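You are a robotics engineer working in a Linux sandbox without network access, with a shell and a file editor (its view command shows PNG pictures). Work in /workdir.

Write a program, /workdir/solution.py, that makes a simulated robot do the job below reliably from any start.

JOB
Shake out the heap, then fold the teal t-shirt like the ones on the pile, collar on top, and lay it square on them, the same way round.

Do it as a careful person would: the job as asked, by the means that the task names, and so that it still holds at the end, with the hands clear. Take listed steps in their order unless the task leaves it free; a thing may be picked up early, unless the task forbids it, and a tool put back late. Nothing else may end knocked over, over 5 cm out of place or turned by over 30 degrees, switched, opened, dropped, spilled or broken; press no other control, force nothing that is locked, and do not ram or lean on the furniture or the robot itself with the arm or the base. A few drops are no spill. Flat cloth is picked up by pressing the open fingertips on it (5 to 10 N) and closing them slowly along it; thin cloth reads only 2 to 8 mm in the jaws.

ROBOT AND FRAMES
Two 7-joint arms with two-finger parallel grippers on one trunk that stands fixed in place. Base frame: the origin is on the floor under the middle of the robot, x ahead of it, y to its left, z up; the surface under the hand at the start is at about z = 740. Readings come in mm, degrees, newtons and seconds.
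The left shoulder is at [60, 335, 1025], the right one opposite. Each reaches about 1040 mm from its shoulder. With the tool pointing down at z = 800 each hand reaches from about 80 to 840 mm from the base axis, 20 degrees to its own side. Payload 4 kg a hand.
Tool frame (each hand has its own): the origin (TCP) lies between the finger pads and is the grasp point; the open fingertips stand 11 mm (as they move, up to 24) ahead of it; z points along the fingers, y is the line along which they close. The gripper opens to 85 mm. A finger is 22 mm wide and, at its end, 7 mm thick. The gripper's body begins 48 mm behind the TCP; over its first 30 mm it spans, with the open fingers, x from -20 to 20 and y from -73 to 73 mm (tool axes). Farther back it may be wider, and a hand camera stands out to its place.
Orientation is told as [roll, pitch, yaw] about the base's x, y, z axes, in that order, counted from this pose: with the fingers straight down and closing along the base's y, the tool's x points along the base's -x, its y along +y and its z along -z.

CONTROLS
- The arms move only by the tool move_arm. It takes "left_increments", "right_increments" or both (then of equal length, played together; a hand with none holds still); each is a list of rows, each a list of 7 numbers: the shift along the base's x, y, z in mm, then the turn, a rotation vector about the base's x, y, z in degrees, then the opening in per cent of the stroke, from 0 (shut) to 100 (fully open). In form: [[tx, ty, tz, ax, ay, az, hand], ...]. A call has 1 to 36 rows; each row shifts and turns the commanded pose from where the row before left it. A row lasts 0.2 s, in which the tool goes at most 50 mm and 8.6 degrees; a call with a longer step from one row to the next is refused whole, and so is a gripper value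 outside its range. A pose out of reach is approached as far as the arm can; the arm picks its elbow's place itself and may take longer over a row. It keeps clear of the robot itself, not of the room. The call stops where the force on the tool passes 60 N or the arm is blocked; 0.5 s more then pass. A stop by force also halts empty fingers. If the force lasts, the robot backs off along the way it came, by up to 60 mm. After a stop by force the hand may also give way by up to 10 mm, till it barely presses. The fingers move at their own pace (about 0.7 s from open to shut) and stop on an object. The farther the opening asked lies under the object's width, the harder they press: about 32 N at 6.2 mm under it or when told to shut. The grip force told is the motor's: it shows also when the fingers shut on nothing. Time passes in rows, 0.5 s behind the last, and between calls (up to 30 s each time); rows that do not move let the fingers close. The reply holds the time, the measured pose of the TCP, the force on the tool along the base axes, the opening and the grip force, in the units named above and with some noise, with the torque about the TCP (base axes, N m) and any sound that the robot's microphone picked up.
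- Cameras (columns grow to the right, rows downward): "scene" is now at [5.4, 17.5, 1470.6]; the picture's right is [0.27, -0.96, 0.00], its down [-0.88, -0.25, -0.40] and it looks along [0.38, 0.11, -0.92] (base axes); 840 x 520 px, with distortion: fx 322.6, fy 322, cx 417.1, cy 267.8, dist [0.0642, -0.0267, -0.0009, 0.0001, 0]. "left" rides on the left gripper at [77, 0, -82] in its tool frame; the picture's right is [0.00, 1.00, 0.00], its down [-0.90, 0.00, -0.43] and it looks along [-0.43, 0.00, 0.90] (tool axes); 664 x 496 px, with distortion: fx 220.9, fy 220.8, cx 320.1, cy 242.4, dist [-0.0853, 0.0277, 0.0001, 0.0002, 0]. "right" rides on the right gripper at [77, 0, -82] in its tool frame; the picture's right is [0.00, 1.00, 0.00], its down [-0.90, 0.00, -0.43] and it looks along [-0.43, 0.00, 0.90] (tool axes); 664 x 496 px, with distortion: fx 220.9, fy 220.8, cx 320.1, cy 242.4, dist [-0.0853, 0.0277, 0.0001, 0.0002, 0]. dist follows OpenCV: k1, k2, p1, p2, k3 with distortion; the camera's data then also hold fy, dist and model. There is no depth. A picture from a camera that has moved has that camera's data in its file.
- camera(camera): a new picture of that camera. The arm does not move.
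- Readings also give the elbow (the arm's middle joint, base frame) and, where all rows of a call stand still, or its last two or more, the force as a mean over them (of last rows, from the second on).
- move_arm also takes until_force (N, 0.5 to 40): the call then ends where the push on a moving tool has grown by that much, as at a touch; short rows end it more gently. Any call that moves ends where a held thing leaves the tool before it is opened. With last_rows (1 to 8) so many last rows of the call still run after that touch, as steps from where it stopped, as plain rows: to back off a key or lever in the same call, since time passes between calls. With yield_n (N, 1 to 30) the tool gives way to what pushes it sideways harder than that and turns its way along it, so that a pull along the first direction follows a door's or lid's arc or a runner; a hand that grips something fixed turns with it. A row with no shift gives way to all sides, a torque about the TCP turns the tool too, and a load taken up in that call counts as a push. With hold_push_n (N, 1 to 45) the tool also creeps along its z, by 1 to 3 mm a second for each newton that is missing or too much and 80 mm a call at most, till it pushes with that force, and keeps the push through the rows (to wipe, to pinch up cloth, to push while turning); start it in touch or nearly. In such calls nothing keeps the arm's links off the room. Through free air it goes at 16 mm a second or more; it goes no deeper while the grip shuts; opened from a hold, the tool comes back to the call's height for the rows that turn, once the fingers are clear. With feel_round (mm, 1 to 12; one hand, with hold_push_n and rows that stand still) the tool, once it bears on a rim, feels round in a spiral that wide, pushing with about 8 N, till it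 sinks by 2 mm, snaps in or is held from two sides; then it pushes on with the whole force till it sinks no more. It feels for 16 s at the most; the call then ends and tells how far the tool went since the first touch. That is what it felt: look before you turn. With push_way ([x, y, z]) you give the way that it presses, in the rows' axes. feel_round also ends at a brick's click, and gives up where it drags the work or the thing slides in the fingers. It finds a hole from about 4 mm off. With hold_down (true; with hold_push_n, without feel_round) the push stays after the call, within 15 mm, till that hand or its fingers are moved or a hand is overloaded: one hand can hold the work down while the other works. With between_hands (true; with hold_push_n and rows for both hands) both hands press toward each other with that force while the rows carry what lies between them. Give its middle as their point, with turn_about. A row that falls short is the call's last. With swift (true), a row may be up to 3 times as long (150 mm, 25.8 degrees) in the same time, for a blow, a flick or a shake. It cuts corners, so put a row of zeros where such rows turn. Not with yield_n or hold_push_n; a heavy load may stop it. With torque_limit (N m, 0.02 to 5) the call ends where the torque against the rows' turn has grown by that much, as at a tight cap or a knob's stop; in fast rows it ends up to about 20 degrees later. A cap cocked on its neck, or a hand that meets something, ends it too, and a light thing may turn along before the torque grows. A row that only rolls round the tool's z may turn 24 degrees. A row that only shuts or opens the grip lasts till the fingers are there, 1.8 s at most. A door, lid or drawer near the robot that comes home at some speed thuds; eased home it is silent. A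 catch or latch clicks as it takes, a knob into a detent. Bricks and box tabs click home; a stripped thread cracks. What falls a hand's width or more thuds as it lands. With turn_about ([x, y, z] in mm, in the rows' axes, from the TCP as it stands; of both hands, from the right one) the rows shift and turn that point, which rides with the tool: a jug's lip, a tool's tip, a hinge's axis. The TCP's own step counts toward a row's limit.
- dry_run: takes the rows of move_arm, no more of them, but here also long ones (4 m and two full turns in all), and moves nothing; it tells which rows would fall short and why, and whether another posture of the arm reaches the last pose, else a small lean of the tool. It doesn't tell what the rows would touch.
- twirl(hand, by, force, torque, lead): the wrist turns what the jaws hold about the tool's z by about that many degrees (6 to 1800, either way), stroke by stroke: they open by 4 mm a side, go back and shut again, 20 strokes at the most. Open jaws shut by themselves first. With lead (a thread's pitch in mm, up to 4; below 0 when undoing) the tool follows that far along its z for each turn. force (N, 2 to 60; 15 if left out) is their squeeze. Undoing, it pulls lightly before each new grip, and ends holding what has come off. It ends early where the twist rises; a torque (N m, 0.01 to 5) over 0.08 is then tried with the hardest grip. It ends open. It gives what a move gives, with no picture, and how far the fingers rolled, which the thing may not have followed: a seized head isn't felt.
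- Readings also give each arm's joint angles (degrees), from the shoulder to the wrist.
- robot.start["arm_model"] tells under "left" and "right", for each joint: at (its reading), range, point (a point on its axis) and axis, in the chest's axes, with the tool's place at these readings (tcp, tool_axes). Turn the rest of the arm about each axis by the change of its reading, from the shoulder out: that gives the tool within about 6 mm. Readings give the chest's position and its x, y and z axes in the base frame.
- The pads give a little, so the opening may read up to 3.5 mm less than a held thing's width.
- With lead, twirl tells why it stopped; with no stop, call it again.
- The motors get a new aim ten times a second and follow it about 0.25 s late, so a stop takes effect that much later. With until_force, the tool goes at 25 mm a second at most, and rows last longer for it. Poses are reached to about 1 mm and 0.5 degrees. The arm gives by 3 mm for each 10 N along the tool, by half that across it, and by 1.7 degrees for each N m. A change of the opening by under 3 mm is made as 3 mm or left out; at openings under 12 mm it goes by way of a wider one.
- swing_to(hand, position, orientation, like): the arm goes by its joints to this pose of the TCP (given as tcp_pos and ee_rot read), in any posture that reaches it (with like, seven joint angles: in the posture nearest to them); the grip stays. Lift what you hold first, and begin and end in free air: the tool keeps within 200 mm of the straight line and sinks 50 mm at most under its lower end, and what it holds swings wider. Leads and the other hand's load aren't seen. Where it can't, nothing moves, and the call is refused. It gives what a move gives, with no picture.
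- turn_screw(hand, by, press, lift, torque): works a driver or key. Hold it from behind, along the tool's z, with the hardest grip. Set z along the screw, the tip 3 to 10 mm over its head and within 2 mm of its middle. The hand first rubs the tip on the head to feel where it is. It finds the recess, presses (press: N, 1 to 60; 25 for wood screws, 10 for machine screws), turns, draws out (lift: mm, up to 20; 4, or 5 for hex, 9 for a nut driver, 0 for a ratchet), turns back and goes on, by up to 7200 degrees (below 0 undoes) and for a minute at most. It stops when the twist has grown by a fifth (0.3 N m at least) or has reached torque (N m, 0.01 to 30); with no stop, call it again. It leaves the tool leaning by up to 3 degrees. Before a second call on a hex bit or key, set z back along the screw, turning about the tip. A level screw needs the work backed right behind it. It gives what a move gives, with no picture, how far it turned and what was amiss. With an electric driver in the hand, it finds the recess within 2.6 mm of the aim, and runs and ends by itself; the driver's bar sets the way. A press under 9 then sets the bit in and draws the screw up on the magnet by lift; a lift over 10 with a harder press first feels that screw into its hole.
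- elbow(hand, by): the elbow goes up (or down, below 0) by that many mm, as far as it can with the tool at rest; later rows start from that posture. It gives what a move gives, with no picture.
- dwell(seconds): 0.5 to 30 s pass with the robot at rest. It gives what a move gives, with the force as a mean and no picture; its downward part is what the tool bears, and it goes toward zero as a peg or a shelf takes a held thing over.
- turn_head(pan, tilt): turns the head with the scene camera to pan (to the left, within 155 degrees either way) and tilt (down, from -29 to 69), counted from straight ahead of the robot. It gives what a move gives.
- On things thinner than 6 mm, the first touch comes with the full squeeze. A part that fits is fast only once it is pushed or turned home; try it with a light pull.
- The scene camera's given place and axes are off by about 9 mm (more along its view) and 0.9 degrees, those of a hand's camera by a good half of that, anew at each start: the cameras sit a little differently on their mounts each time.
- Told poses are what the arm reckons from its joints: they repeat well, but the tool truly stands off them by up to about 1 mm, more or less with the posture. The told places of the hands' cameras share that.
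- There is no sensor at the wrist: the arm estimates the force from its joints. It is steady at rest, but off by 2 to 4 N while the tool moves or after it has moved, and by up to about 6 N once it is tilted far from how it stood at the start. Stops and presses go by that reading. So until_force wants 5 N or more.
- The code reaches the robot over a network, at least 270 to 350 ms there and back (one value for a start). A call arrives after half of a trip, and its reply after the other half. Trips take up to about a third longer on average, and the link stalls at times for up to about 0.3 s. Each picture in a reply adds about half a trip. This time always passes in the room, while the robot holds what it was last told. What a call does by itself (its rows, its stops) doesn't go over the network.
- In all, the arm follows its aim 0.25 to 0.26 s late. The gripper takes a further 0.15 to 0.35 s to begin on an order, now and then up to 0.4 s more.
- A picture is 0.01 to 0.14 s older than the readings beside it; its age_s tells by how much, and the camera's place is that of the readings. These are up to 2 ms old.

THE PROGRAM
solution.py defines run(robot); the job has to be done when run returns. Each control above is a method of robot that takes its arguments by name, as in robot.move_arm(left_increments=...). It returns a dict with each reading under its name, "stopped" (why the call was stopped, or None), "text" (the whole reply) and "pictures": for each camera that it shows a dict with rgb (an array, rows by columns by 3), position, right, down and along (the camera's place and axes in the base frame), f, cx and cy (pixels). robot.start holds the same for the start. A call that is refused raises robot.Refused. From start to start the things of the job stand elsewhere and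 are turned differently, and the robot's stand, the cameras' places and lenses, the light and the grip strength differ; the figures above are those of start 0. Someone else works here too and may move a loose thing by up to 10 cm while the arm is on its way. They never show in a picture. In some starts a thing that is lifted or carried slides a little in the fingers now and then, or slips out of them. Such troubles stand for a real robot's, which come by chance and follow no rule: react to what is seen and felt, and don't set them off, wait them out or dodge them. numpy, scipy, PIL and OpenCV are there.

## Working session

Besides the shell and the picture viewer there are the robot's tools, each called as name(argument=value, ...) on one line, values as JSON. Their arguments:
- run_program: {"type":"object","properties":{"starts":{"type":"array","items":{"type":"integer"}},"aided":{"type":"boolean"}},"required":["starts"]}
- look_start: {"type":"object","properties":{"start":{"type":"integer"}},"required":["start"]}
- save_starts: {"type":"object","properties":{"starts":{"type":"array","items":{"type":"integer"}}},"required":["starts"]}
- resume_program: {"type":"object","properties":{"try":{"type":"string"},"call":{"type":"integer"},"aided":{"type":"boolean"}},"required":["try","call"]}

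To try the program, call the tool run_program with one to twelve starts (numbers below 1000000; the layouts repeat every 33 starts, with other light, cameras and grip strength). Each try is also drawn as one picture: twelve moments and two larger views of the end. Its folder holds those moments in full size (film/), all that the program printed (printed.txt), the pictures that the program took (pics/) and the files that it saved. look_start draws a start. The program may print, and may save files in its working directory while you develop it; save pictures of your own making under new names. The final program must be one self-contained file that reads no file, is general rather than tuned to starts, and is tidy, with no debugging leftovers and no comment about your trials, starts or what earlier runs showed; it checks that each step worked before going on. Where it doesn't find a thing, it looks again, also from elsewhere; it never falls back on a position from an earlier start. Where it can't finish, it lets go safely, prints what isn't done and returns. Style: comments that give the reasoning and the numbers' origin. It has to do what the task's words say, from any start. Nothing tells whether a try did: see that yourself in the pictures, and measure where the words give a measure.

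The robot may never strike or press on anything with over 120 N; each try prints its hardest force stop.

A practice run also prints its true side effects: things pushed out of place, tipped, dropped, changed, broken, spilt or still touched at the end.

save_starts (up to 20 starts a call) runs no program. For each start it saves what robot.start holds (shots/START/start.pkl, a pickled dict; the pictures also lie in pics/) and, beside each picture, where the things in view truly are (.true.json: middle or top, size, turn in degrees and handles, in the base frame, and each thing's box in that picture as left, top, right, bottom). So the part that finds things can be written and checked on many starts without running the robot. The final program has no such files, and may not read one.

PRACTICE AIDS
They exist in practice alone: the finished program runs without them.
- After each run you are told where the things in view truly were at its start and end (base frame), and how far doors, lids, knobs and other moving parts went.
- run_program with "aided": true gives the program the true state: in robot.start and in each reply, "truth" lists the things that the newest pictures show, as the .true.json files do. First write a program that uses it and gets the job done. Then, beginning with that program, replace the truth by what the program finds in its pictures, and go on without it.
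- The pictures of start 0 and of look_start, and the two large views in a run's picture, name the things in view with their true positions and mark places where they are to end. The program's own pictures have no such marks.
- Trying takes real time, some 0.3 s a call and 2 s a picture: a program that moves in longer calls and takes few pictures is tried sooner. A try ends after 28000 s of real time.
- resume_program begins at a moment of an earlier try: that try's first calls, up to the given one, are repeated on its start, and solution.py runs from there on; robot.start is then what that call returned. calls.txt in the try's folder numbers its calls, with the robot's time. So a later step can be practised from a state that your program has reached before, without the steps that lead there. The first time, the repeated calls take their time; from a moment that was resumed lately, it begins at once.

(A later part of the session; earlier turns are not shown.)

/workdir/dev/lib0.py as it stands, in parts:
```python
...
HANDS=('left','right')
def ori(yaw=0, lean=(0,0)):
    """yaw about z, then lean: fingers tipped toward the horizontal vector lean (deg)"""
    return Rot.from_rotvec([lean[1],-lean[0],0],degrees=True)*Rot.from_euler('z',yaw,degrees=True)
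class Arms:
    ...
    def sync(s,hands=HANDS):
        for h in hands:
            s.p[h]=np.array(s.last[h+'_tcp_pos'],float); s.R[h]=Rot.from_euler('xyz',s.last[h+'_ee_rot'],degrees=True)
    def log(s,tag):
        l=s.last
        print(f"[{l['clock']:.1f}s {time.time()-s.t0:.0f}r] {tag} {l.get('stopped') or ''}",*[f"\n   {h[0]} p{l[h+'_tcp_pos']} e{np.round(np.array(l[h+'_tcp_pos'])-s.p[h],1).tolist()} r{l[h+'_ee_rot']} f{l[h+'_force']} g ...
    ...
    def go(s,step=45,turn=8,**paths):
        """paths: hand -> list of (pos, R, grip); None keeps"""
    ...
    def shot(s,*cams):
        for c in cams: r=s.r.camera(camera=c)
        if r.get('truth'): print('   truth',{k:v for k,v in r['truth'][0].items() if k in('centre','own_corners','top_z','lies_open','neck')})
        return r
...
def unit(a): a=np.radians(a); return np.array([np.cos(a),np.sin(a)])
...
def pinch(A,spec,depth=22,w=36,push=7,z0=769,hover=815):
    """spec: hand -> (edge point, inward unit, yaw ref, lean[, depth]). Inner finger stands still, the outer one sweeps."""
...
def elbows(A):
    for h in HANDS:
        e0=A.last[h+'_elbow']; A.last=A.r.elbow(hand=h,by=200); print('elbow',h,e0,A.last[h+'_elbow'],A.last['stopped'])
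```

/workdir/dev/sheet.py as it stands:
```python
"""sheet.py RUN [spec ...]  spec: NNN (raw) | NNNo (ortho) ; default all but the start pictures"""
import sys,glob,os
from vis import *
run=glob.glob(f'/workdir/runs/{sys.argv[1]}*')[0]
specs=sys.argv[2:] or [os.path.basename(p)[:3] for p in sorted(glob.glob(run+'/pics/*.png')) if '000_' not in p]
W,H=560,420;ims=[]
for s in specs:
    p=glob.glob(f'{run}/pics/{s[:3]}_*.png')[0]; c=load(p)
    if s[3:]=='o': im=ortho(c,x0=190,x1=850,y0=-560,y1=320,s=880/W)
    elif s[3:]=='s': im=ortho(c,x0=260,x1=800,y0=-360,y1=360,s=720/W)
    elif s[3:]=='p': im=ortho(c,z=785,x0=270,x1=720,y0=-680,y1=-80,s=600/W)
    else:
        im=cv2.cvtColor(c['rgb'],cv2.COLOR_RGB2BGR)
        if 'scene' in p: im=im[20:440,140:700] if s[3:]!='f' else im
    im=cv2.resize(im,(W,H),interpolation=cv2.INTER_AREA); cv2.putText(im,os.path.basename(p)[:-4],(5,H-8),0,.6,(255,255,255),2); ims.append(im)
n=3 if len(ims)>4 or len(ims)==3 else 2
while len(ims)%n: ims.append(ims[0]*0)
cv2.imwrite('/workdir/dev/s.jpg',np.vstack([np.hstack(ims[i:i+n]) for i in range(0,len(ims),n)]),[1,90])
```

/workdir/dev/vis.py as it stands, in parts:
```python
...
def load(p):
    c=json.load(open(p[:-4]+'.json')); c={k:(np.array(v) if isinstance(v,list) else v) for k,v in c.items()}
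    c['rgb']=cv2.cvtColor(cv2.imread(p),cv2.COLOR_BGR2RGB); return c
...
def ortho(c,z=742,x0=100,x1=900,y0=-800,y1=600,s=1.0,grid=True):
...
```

View /workdir/dev/s.jpg

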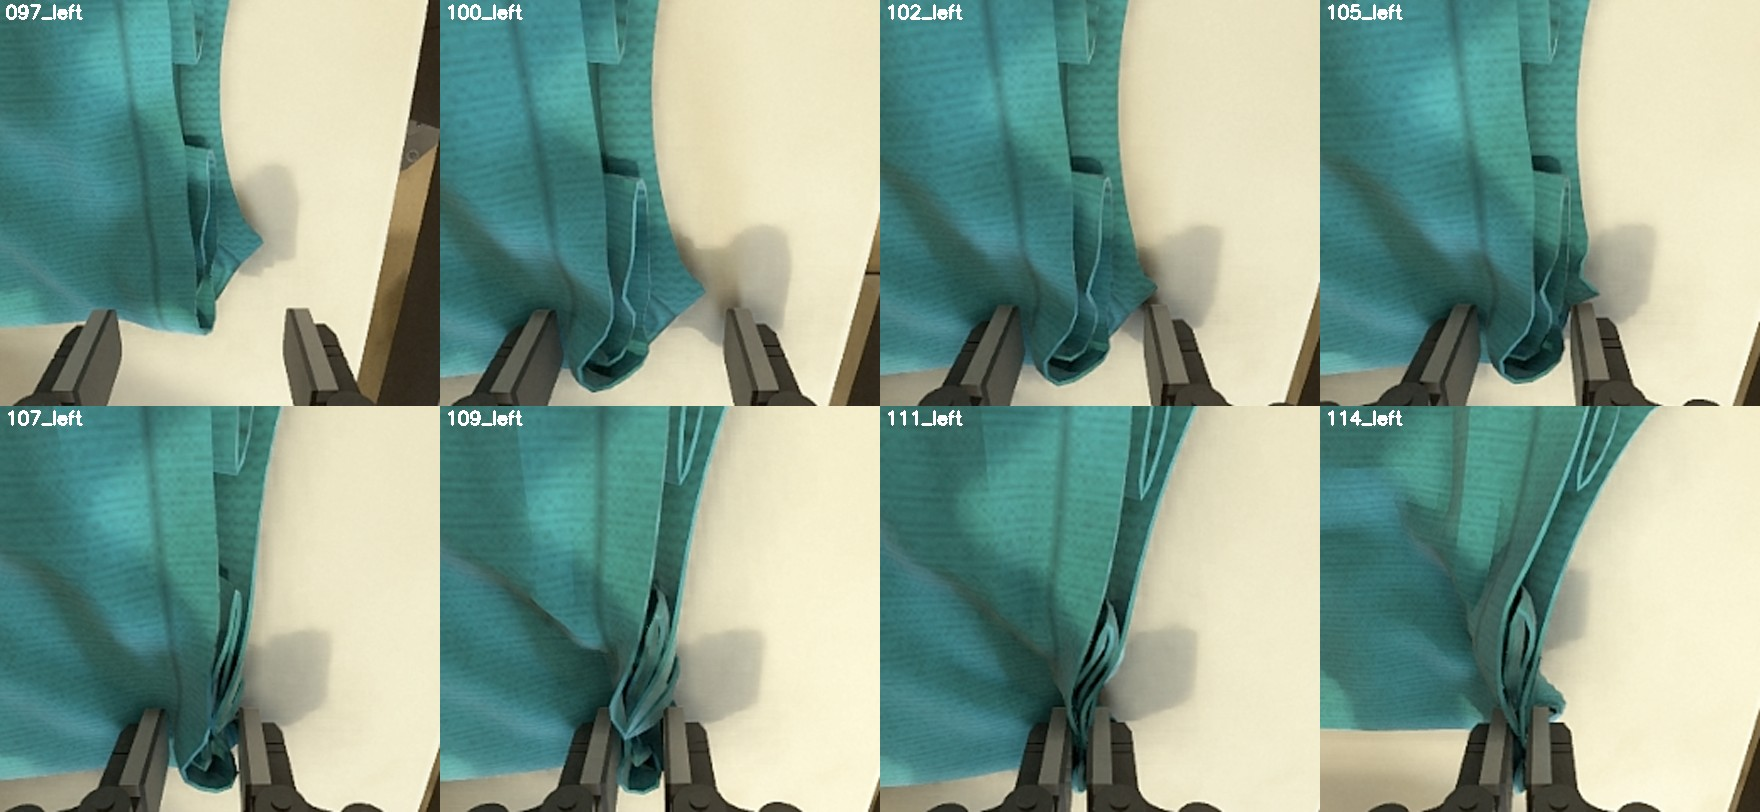

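```bash
cd /workdir/dev; cat > e10.py <<'E'
def run(robot):
    A=Arms(robot); A.g={h:42 for h in HANDS}
    elbows(A); A.log('elbows')
    yc=29; S={'left':1,'right':-1}; L={'left':(5,0),'right':(5,0)}
    A.go(**{h:[([300,yc+S[h]*75,880],ori(-90*S[h],L[h]),None)] for h in HANDS}); A.log('pre')
    if not pinch(A,{h:((268,yc+S[h]*65),(1,0),-90*S[h],L[h]) for h in HANDS},depth=38,w=56,z0=768,push=9): return
    a=14; u=unit(a); C=np.array([537,-399.]); A.sync()
    off={h:A.p[h][1]-yc for h in HANDS}
    def pose(c,z,a=0,fw=0,sd=0,g=0):
        o={}
        for h in HANDS:
            R=ori(a-90,(fw,-sd)) if h=='left' else ori(a+90,(0,-sd*0.6))
            o[h]=(np.array([*(np.array(c)+unit(a+90)*off[h]),z-20])+R.apply([0,0,20]),R,g)
        return o
    def seq(*ws,**kw): return A.go(**{h:[w[h] for w in ws] for h in HANDS},**kw)
    seq(pose((315,yc),800),pose((350,yc),845),step=30); A.log('lift'); A.shot('scene','right','left')
    seq(pose((440,yc),950,sd=0),pose((480,yc),1040,sd=0),step=30); A.log('hang'); A.shot('scene','right')
    def at(s,z,fw=0,sd=0,g=0): return pose(C+u*s,z,a,fw,sd,g)
    seq(at(-120,1040,5,22),at(-120,1005,5,22),step=35); A.log('over'); A.shot('right')
    seq(at(-100,975,6,22),at(-15,915,10,25),step=20); A.log('half'); A.shot('right')
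    seq(at(55,850,14,27),at(80,822,15,28),step=20); A.log('down'); A.shot('right','left')
    seq(at(80,822,15,28,35),at(80,822,15,28,35),at(100,827,19,28,35),at(100,900,19,28,35),step=15); A.log('released')
    A.go(left=[([450,100,1000],ori(-90),100)],right=[([*(C+u*20+[0,60]),1020],ori(90),100)]); A.shot('right')
    A.go(left=[([400,300,1000],ori(-90),100)],right=[([400,-100,1100],None,100)]); A.shot('scene')
E
cat lib0.py e10.py > ../solution.py
```

```text
(no output)
```

resume_program(try="009_start0", call=67)

```text
start 0: the program ran to its end; ended at 174 s after 25 calls; force stops 0; side effects: none; picture: runs/014_start0/film.png
truly, at the start (base frame, mm): teal t-shirt middle [502.0, 25.0, 742.0], its own corners (two of the hem, then the upper outer ends) [[279.0, 202.0, 742.0], [263.0, -131.0, 742.0], [605.0, -233.0, 743.0], [629.0, 271.0, 743.0]], the middle of its top edge [705.0, 15.0, 742.0], 100% lying open; folded pink t-shirt middle [537.0, -399.0, 771.0], turned -76.0 degrees; folded yellow t-shirt middle [539.0, -401.0, 750.0], turned -78.0 degrees
truly, at the end (base frame, mm): teal t-shirt middle [532.0, -402.0, 796.0], its own corners (two of the hem, then the upper outer ends) [[637.0, -359.0, 795.0], [633.0, -399.0, 791.0], [532.0, -342.0, 790.0], [547.0, -448.0, 794.0]], the middle of its top edge [626.0, -376.0, 791.0], 25% lying open; potato middle [400.0, 720.0, 1076.0], turned 8.0 degrees
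, 0.0, -89.9] f[0.7, 0.8, 0.5] gap56.4 gf0.1 j[70, 34, 25, 134, -40, 15, -100] 
   r p[276.0, -35.0, 769.0] e[-0.1, 1.0, 0.1] r[-4.9, -0.3, 90.2] f[-0.6, 1.0, 0.9] gap56.1 gf0.1 j[64, 34, 10, 125, -5, 18, -141]
[141.0s 23r] pressed  
   l p[277.3, 93.7, 764.2] e[0.0, 0.0, 0.0] r[5.1, 0.0, -89.8] f[-0.1, 1.5, 6.1] gap57.1 gf1.7 j[68, 34, 23, 134, -41, 14, -100] 
   r p[276.3, -35.4, 764.2] e[0.0, 0.0, 0.0] r[-5.2, -0.3, 90.1] f[-0.5, 0.5, 6.3] gap56.8 gf1.9 j[64, 35, 10, 125, -5, 17, -141]
[144.4s 50r] shut  
   l p[304.5, 92.9, 770.9] e[0.0, 0.0, 0.0] r[5.8, -0.4, -89.9] f[1.7, 1.7, 18.0] gap7.5 gf19.5 j[66, 34, 26, 131, -39, 16, -98] 
   r p[301.8, -33.6, 770.3] e[0.0, 0.0, 0.0] r[-5.0, -0.6, 90.6] f[-1.9, 1.6, 10.3] gap6.1 gf17.6 j[60, 35, 9, 122, -5, 19, -138]
[146.0s 62r] lift  
   l p[349.1, 94.8, 837.4] e[-0.9, 1.9, -7.6] r[-0.6, 0.1, -90.0] f[0.6, -0.1, -0.6] gap6.5 gf14.4 j[65, 30, 36, 118, -27, 41, -102] 
   r p[350.8, -35.0, 840.8] e[0.8, -1.4, -4.2] r[-0.1, 0.4, 89.9] f[0.5, 2.1, -0.4] gap4.4 gf31.8 j[51, 30, 8, 110, -5, 41, -130]
[150.1s 87r] hang  
   l p[478.4, 93.9, 1033.4] e[-1.6, 1.0, -6.6] r[-0.6, 0.2, -90.0] f[0.4, -0.6, -0.5] gap6.5 gf14.8 j[54, 28, 41, 78, -18, 81, -104] 
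   r p[480.6, -36.1, 1035.6] e[0.6, -2.5, -4.4] r[-0.1, 0.4, 89.8] f[0.5, 1.3, -0.7] gap4.4 gf31.1 j[41, 29, 10, 70, -5, 82, -121]
[155.0s 112r] over  
   l p[401.2, -357.0, 995.7] e[-2.2, 1.5, -7.8] r[-1.2, -21.9, -76.3] f[-0.2, 0.0, -0.2] gap6.5 gf14.7 j[70, 56, 36, 34, -40, 76, -153] 
   r p[435.5, -486.6, 1000.5] e[-0.2, -2.4, -4.0] r[2.9, 13.1, 103.9] f[-0.9, 2.0, -0.5] gap4.4 gf31.1 j[5, 14, 23, 102, 8, 61, -64]
[158.7s 136r] half  
   l p[501.7, -330.8, 905.1] e[-1.9, 1.4, -7.7] r[3.3, -26.2, -77.0] f[-0.4, 0.0, -0.7] gap6.5 gf14.5 j[64, 59, 33, 46, -43, 58, -139] 
   r p[537.1, -460.7, 910.5] e[-0.5, -2.5, -3.8] r[3.7, 14.6, 104.1] f[0.4, 3.2, -1.4] gap4.4 gf31.7 j[7, 32, 21, 93, 5, 54, -69]
[161.3s 155r] down  
   l p[591.3, -307.3, 813.4] e[-2.9, 1.1, -5.6] r[7.7, -30.4, -78.6] f[-1.1, -0.9, 4.1] gap6.5 gf15.7 j[56, 67, 28, 47, -48, 44, -127] 
   r p[629.3, -436.9, 819.2] e[-0.5, -2.3, -1.9] r[4.4, 16.6, 104.3] f[-2.5, 1.8, 3.4] gap4.4 gf31.9 j[9, 50, 20, 78, 2, 53, -74]
[166.6s 186r] released  
   l p[610.3, -301.7, 889.0] e[-2.0, 1.9, -7.6] r[12.3, -31.0, -79.7] f[0.5, -0.1, 1.0] gap29.6 gf0.0 j[57, 62, 31, 45, -44, 48, -131] 
   r p[648.5, -432.8, 895.2] e[-0.7, -3.0, -3.9] r[4.2, 16.7, 104.2] f[-0.7, 0.9, -1.8] gap29.6 gf0.1 j[9, 46, 21, 69, 2, 65, -72]
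```

```bash
cd /workdir; d=$(ls -d runs/* | tail -1); tail -1 $d/calls.txt; sed -n 9,22p $d/printed.txt; cd dev; python3 sheet.py $(basename $d) $(ls ../$d/pics | grep png | tail -11 | cut -c1-3) $(ls ../$d/pics | grep png | tail -2 | head -1| cut -c1-3)p
```

```text
92 173.2 s camera
[139.3s 13r] above  
   l p[276.1, 93.7, 769.3] e[0.0, -0.3, 0.4] r[4.8, 0.0, -89.9] f[0.7, 0.8, 0.5] gap56.4 gf0.1 j[70, 34, 25, 134, -40, 15, -100] 
   r p[276.0, -35.0, 769.0] e[-0.1, 1.0, 0.1] r[-4.9, -0.3, 90.2] f[-0.6, 1.0, 0.9] gap56.1 gf0.1 j[64, 34, 10, 125, -5, 18, -141]
[141.0s 23r] pressed  
   l p[277.3, 93.7, 764.2] e[0.0, 0.0, 0.0] r[5.1, 0.0, -89.8] f[-0.1, 1.5, 6.1] gap57.1 gf1.7 j[68, 34, 23, 134, -41, 14, -100] 
   r p[276.3, -35.4, 764.2] e[0.0, 0.0, 0.0] r[-5.2, -0.3, 90.1] f[-0.5, 0.5, 6.3] gap56.8 gf1.9 j[64, 35, 10, 125, -5, 17, -141]
[144.4s 50r] shut  
   l p[304.5, 92.9, 770.9] e[0.0, 0.0, 0.0] r[5.8, -0.4, -89.9] f[1.7, 1.7, 18.0] gap7.5 gf19.5 j[66, 34, 26, 131, -39, 16, -98] 
   r p[301.8, -33.6, 770.3] e[0.0, 0.0, 0.0] r[-5.0, -0.6, 90.6] f[-1.9, 1.6, 10.3] gap6.1 gf17.6 j[60, 35, 9, 122, -5, 19, -138]
[146.0s 62r] lift  
   l p[349.1, 94.8, 837.4] e[-0.9, 1.9, -7.6] r[-0.6, 0.1, -90.0] f[0.6, -0.1, -0.6] gap6.5 gf14.4 j[65, 30, 36, 118, -27, 41, -102] 
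   r p[350.8, -35.0, 840.8] e[0.8, -1.4, -4.2] r[-0.1, 0.4, 89.9] f[0.5, 2.1, -0.4] gap4.4 gf31.8 j[51, 30, 8, 110, -5, 41, -130]
[150.1s 87r] hang  
   l p[478.4, 93.9, 1033.4] e[-1.6, 1.0, -6.6] r[-0.6, 0.2, -90.0] f[0.4, -0.6, -0.5] gap6.5 gf14.8 j[54, 28, 41, 78, -18, 81, -104] 
```

View /workdir/dev/s.jpg

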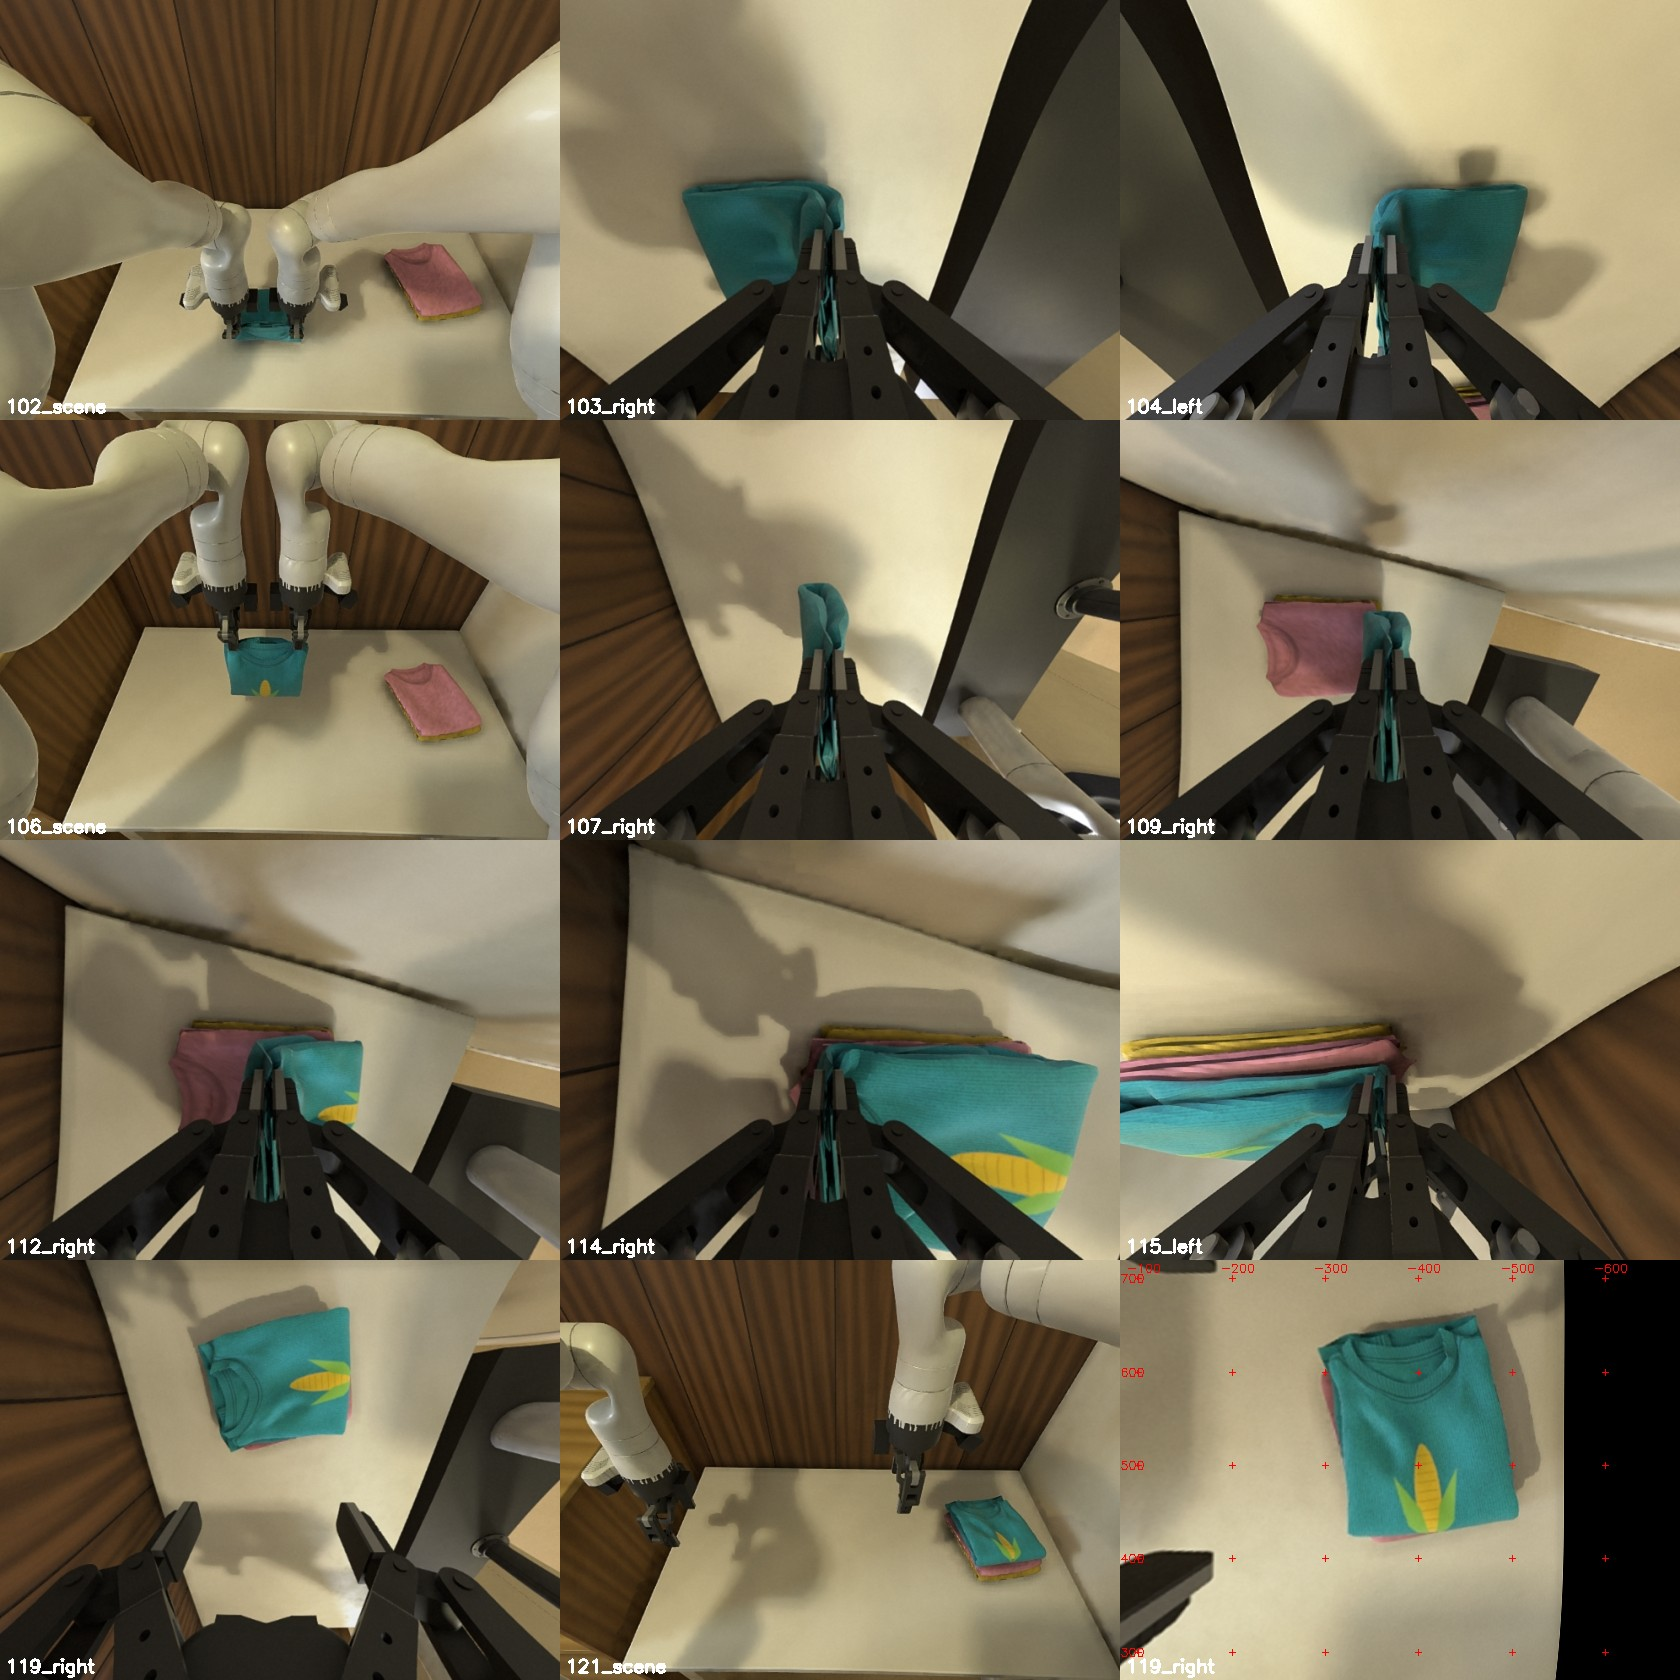

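```bash
cd /workdir; ls runs dev; cd dev; python3 -c "
from vis import *
a=ortho(load('../runs/014_start0/pics/119_right.png'),z=803,x0=380,x1=700,y0=-560,y1=-250,s=0.45)
b=ortho(load('../runs/004_start0/pics/005_right.png'),z=780,x0=380,x1=700,y0=-560,y1=-250,s=0.45)
for im in (a,b):
    u=np.array([np.cos(np.radians(14)),np.sin(np.radians(14))]);v=np.array([-u[1],u[0]]);C=np.array([537,-399])
    P=[C+u*114.5*i+v*94.5*j for i,j in((1,1),(1,-1),(-1,-1),(-1,1))]
    cv2.polylines(im,[np.array([[(-250-p[1])/.45,(700-p[0])/.45] for p in P]).astype('i4')],True,(255,0,0),1)
cv2.imwrite('s.jpg',np.hstack([a,b]))"
```

```text
dev:
crop.py
e1.py
e10.py
e2.py
e3.py
e4.py
e5.py
e6.py
e7.py
e8.py
e9.py
lib0.py
m0.jpg
m1.jpg
m2.jpg
mont.py
o.png
s.jpg
sheet.py
t.jpg
tab.py
vis.py

runs:
002_start1
004_start0
005_start0
006_start0
007_start0
007_start29
008_start0
009_start0
010_start0
011_start0
012_start0
013_start0
014_start0
```

View /workdir/dev/s.jpg

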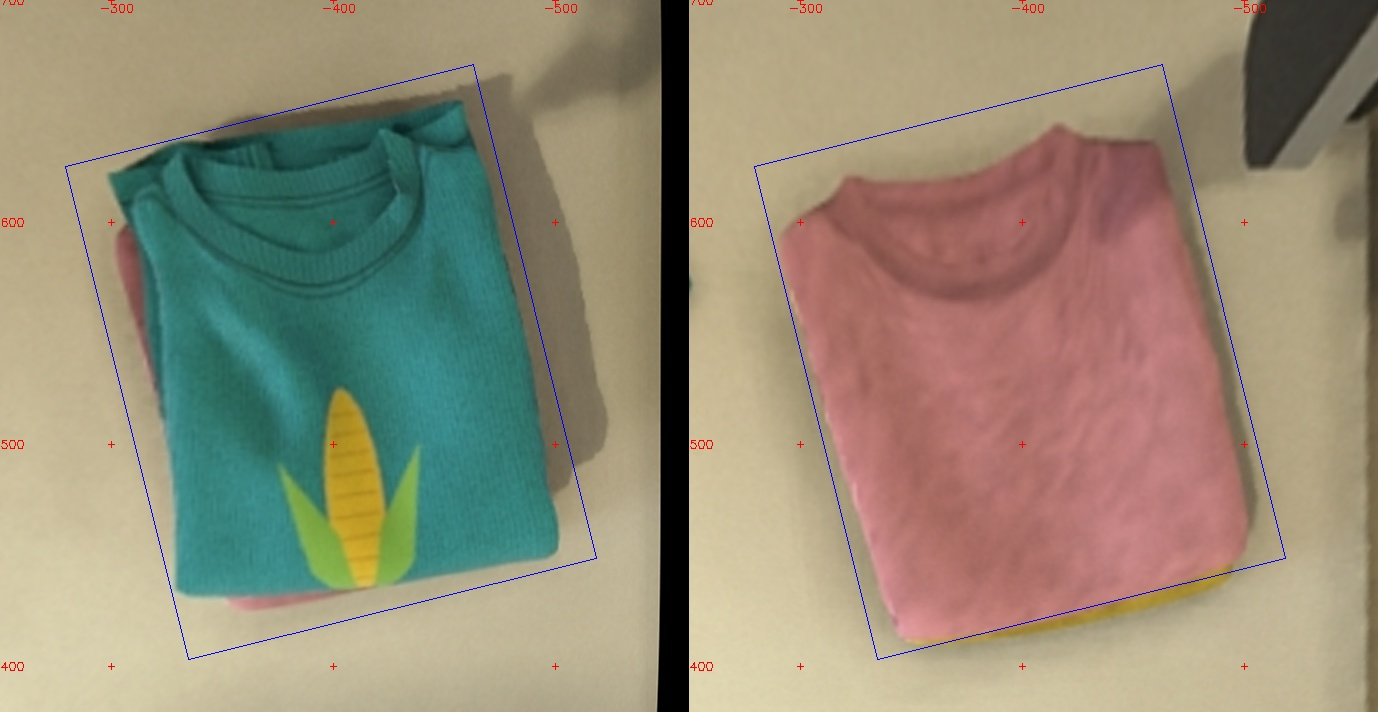

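```bash
cd /workdir; ls; ls dev runs; cat dev/lib0.py; cat dev/vis.py
```

```text
dev
pics
runs
shots
solution.py
start0
dev:
crop.py
e1.py
e10.py
e2.py
e3.py
e4.py
e5.py
e6.py
e7.py
e8.py
e9.py
lib0.py
m0.jpg
m1.jpg
m2.jpg
mont.py
o.png
s.jpg
sheet.py
t.jpg
tab.py
vis.py

runs:
002_start1
004_start0
005_start0
006_start0
007_start0
007_start29
008_start0
009_start0
010_start0
011_start0
012_start0
013_start0
014_start0
import time, pickle
import numpy as np, cv2
from scipy.spatial.transform import Rotation as Rot
DOWN = Rot.from_matrix(np.diag([-1.,1,-1]))
HANDS=('left','right')
def ori(yaw=0, lean=(0,0)):
    """yaw about z, then lean: fingers tipped toward the horizontal vector lean (deg)"""
    return Rot.from_rotvec([lean[1],-lean[0],0],degrees=True)*Rot.from_euler('z',yaw,degrees=True)
class Arms:
    def __init__(s,robot):
        s.r=robot; s.last=robot.start; s.p={}; s.R={}; s.g={}
        s.sync()
        for h in HANDS:
            gap=s.last[h+'_finger_gap']; s.g[h]=0 if gap<10 else min(100,gap/0.85)
        s.t0=time.time()
    def sync(s,hands=HANDS):
        for h in hands:
            s.p[h]=np.array(s.last[h+'_tcp_pos'],float); s.R[h]=Rot.from_euler('xyz',s.last[h+'_ee_rot'],degrees=True)
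    def log(s,tag):
        l=s.last
        print(f"[{l['clock']:.1f}s {time.time()-s.t0:.0f}r] {tag} {l.get('stopped') or ''}",*[f"\n   {h[0]} p{l[h+'_tcp_pos']} e{np.round(np.array(l[h+'_tcp_pos'])-s.p[h],1).tolist()} r{l[h+'_ee_rot']} f{l[h+'_force']} gap{l[h+'_finger_gap']} gf{l[h+'_grasp_force']} j{np.round(l[h+'_joint angles']).astype(int).tolist()}" for h in HANDS],flush=True)
    def play(s,rows,**kw):
        n=len(next(iter(rows.values())))
        for i in range(0,n,36):
            s.last=s.r.move_arm(**{h+'_increments':[list(map(float,x)) for x in r[i:i+36]] for h,r in rows.items()},**kw)
            if s.last['stopped']:
                print('STOP',s.last['stopped']); s.sync(rows.keys()); return False
        if 'hold_push_n' in kw or 'until_force' in kw: s.sync(rows.keys())
        return True
    def go(s,step=45,turn=8,**paths):
        """paths: hand -> list of (pos, R, grip); None keeps"""
        kw={k:paths.pop(k) for k in list(paths) if k not in HANDS}
        rows={h:[] for h in paths}
        for k in range(len(next(iter(paths.values())))):
            d={};n=1
            for h,path in paths.items():
                p,R,g=path[k]
                p=s.p[h] if p is None else np.array(p,float); R=s.R[h] if R is None else R; g=s.g[h] if g is None else g
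                dp=p-s.p[h]; dr=(R*s.R[h].inv()).as_rotvec(degrees=True)
                n=max(n,int(np.ceil(np.linalg.norm(dp)/step-1e-6)),int(np.ceil(np.linalg.norm(dr)/turn-1e-6)))
                d[h]=(dp,dr,g); s.p[h],s.R[h],s.g[h]=p,R,g
            for h,(dp,dr,g) in d.items(): rows[h]+=[[*dp/n,*dr/n,g]]*n
        return s.play(rows,**kw)
    def shot(s,*cams):
        for c in cams: r=s.r.camera(camera=c)
        if r.get('truth'): print('   truth',{k:v for k,v in r['truth'][0].items() if k in('centre','own_corners','top_z','lies_open','neck')})
        return r
def shirt_frame(t):
    c=np.array(t['own_corners'])[:,:2]; hem=(c[0]+c[1])/2; u=np.array(t['neck'][:2])-hem; u/=np.linalg.norm(u)
    return hem,u,np.array([-u[1],u[0]])
def unit(a): a=np.radians(a); return np.array([np.cos(a),np.sin(a)])
def near_angle(a,ref,period=180): return ref+(a-ref+period/2)%period-period/2
def pinch(A,spec,depth=22,w=36,push=7,z0=769,hover=815):
    """spec: hand -> (edge point, inward unit, yaw ref, lean[, depth]). Inner finger stands still, the outer one sweeps."""
    g0=w/0.85; way={}; A.sync()
    for h,(e,n,yref,lean,*d) in spec.items():
        yaw=near_angle(np.degrees(np.arctan2(n[1],n[0]))-90,yref)
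        c=np.array(e)+np.array(n)*((d[0] if d else depth)-w/2)
        R=ori(yaw,lean); tip=R.apply([0,0,-22.])
        c=c-tip[:2]; dz=-tip[2]-22+11*np.sin(np.radians(np.hypot(*lean)))
        way[h]=[([*c,hover],R,g0),([*c,z0+dz],None,None)]
    A.go(**way); A.log('above')
    for k in range(3):
        A.play({h:[[0,0,0,0,0,0,g0]]*4 for h in spec},hold_push_n=push); A.log('pressed')
        if min(A.last[h+'_force'][2] for h in spec)>push*0.65: break
    gaps=[*np.linspace(w,15,5),3,3,3]
    A.play({h:[[*(np.array(spec[h][1])*(a-b)/2),0,0,0,0,b/0.85 if b>3 else 0] for a,b in zip(gaps,gaps[1:])] for h in spec},hold_push_n=push)
    for h in spec: A.g[h]=0
    A.log('shut')
    return all(A.last[h+'_finger_gap']>1 for h in spec)
def park(A,x=400,y=330,z=1050):
    A.sync(); A.go(left=[([x,y,z],ori(0),45)],right=[([x,-y,z],ori(0),45)])
def spin(A,**by):
    n=int(np.ceil(max(abs(b) for b in by.values())/23)); A.sync()
    A.play({h:[[*[0,0,0],*A.R[h].apply([0,0,b/n]),A.g[h]]]*n for h,b in by.items()}); A.sync()
def elbows(A):
    for h in HANDS:
        e0=A.last[h+'_elbow']; A.last=A.r.elbow(hand=h,by=200); print('elbow',h,e0,A.last[h+'_elbow'],A.last['stopped'])
import pickle,cv2,numpy as np,json
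def load(p):
    c=json.load(open(p[:-4]+'.json')); c={k:(np.array(v) if isinstance(v,list) else v) for k,v in c.items()}
    c['rgb']=cv2.cvtColor(cv2.imread(p),cv2.COLOR_BGR2RGB); return c
def project(c,P):
    d=np.asarray(P,float)-c['position']
    z=d@c['along']; x=d@c['right']/z; y=d@c['down']/z
    k1,k2,p1,p2,k3=c['dist']; r2=x*x+y*y
    g=1+k1*r2+k2*r2**2+k3*r2**3
    u=c['f']*(x*g+2*p1*x*y+p2*(r2+2*x*x))+c['cx']; v=c['fy']*(y*g+p1*(r2+2*y*y)+2*p2*x*y)+c['cy']
    bad=(z<=1)|(r2>3.2)
    return np.where(bad,-99,u),np.where(bad,-99,v)
def ortho(c,z=742,x0=100,x1=900,y0=-800,y1=600,s=1.0,grid=True):
    xs=np.arange(x1,x0,-s); ys=np.arange(y1,y0,-s)
    X,Y=np.meshgrid(xs,ys,indexing='ij')
    u,v=project(c,np.stack([X,Y,np.full_like(X,z)],-1))
    im=cv2.remap(c['rgb'],u.astype('f4'),v.astype('f4'),cv2.INTER_CUBIC)
    im=cv2.cvtColor(im,cv2.COLOR_RGB2BGR)
    if grid:
        for x in range(int(np.ceil(x0/100))*100,int(x1)+1,100):
            for y in range(int(np.ceil(y0/100))*100,int(y1)+1,100):
                cv2.drawMarker(im,(int((y1-y)/s),int((x1-x)/s)),(0,0,255),0,7)
            cv2.putText(im,str(x),(0,int((x1-x)/s)+4),0,.4,(0,0,255))
        for y in range(int(np.ceil(y0/100))*100,int(y1)+1,100):
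            cv2.putText(im,str(y),(int((y1-y)/s)-12,12),0,.4,(0,0,255))
    return im
```

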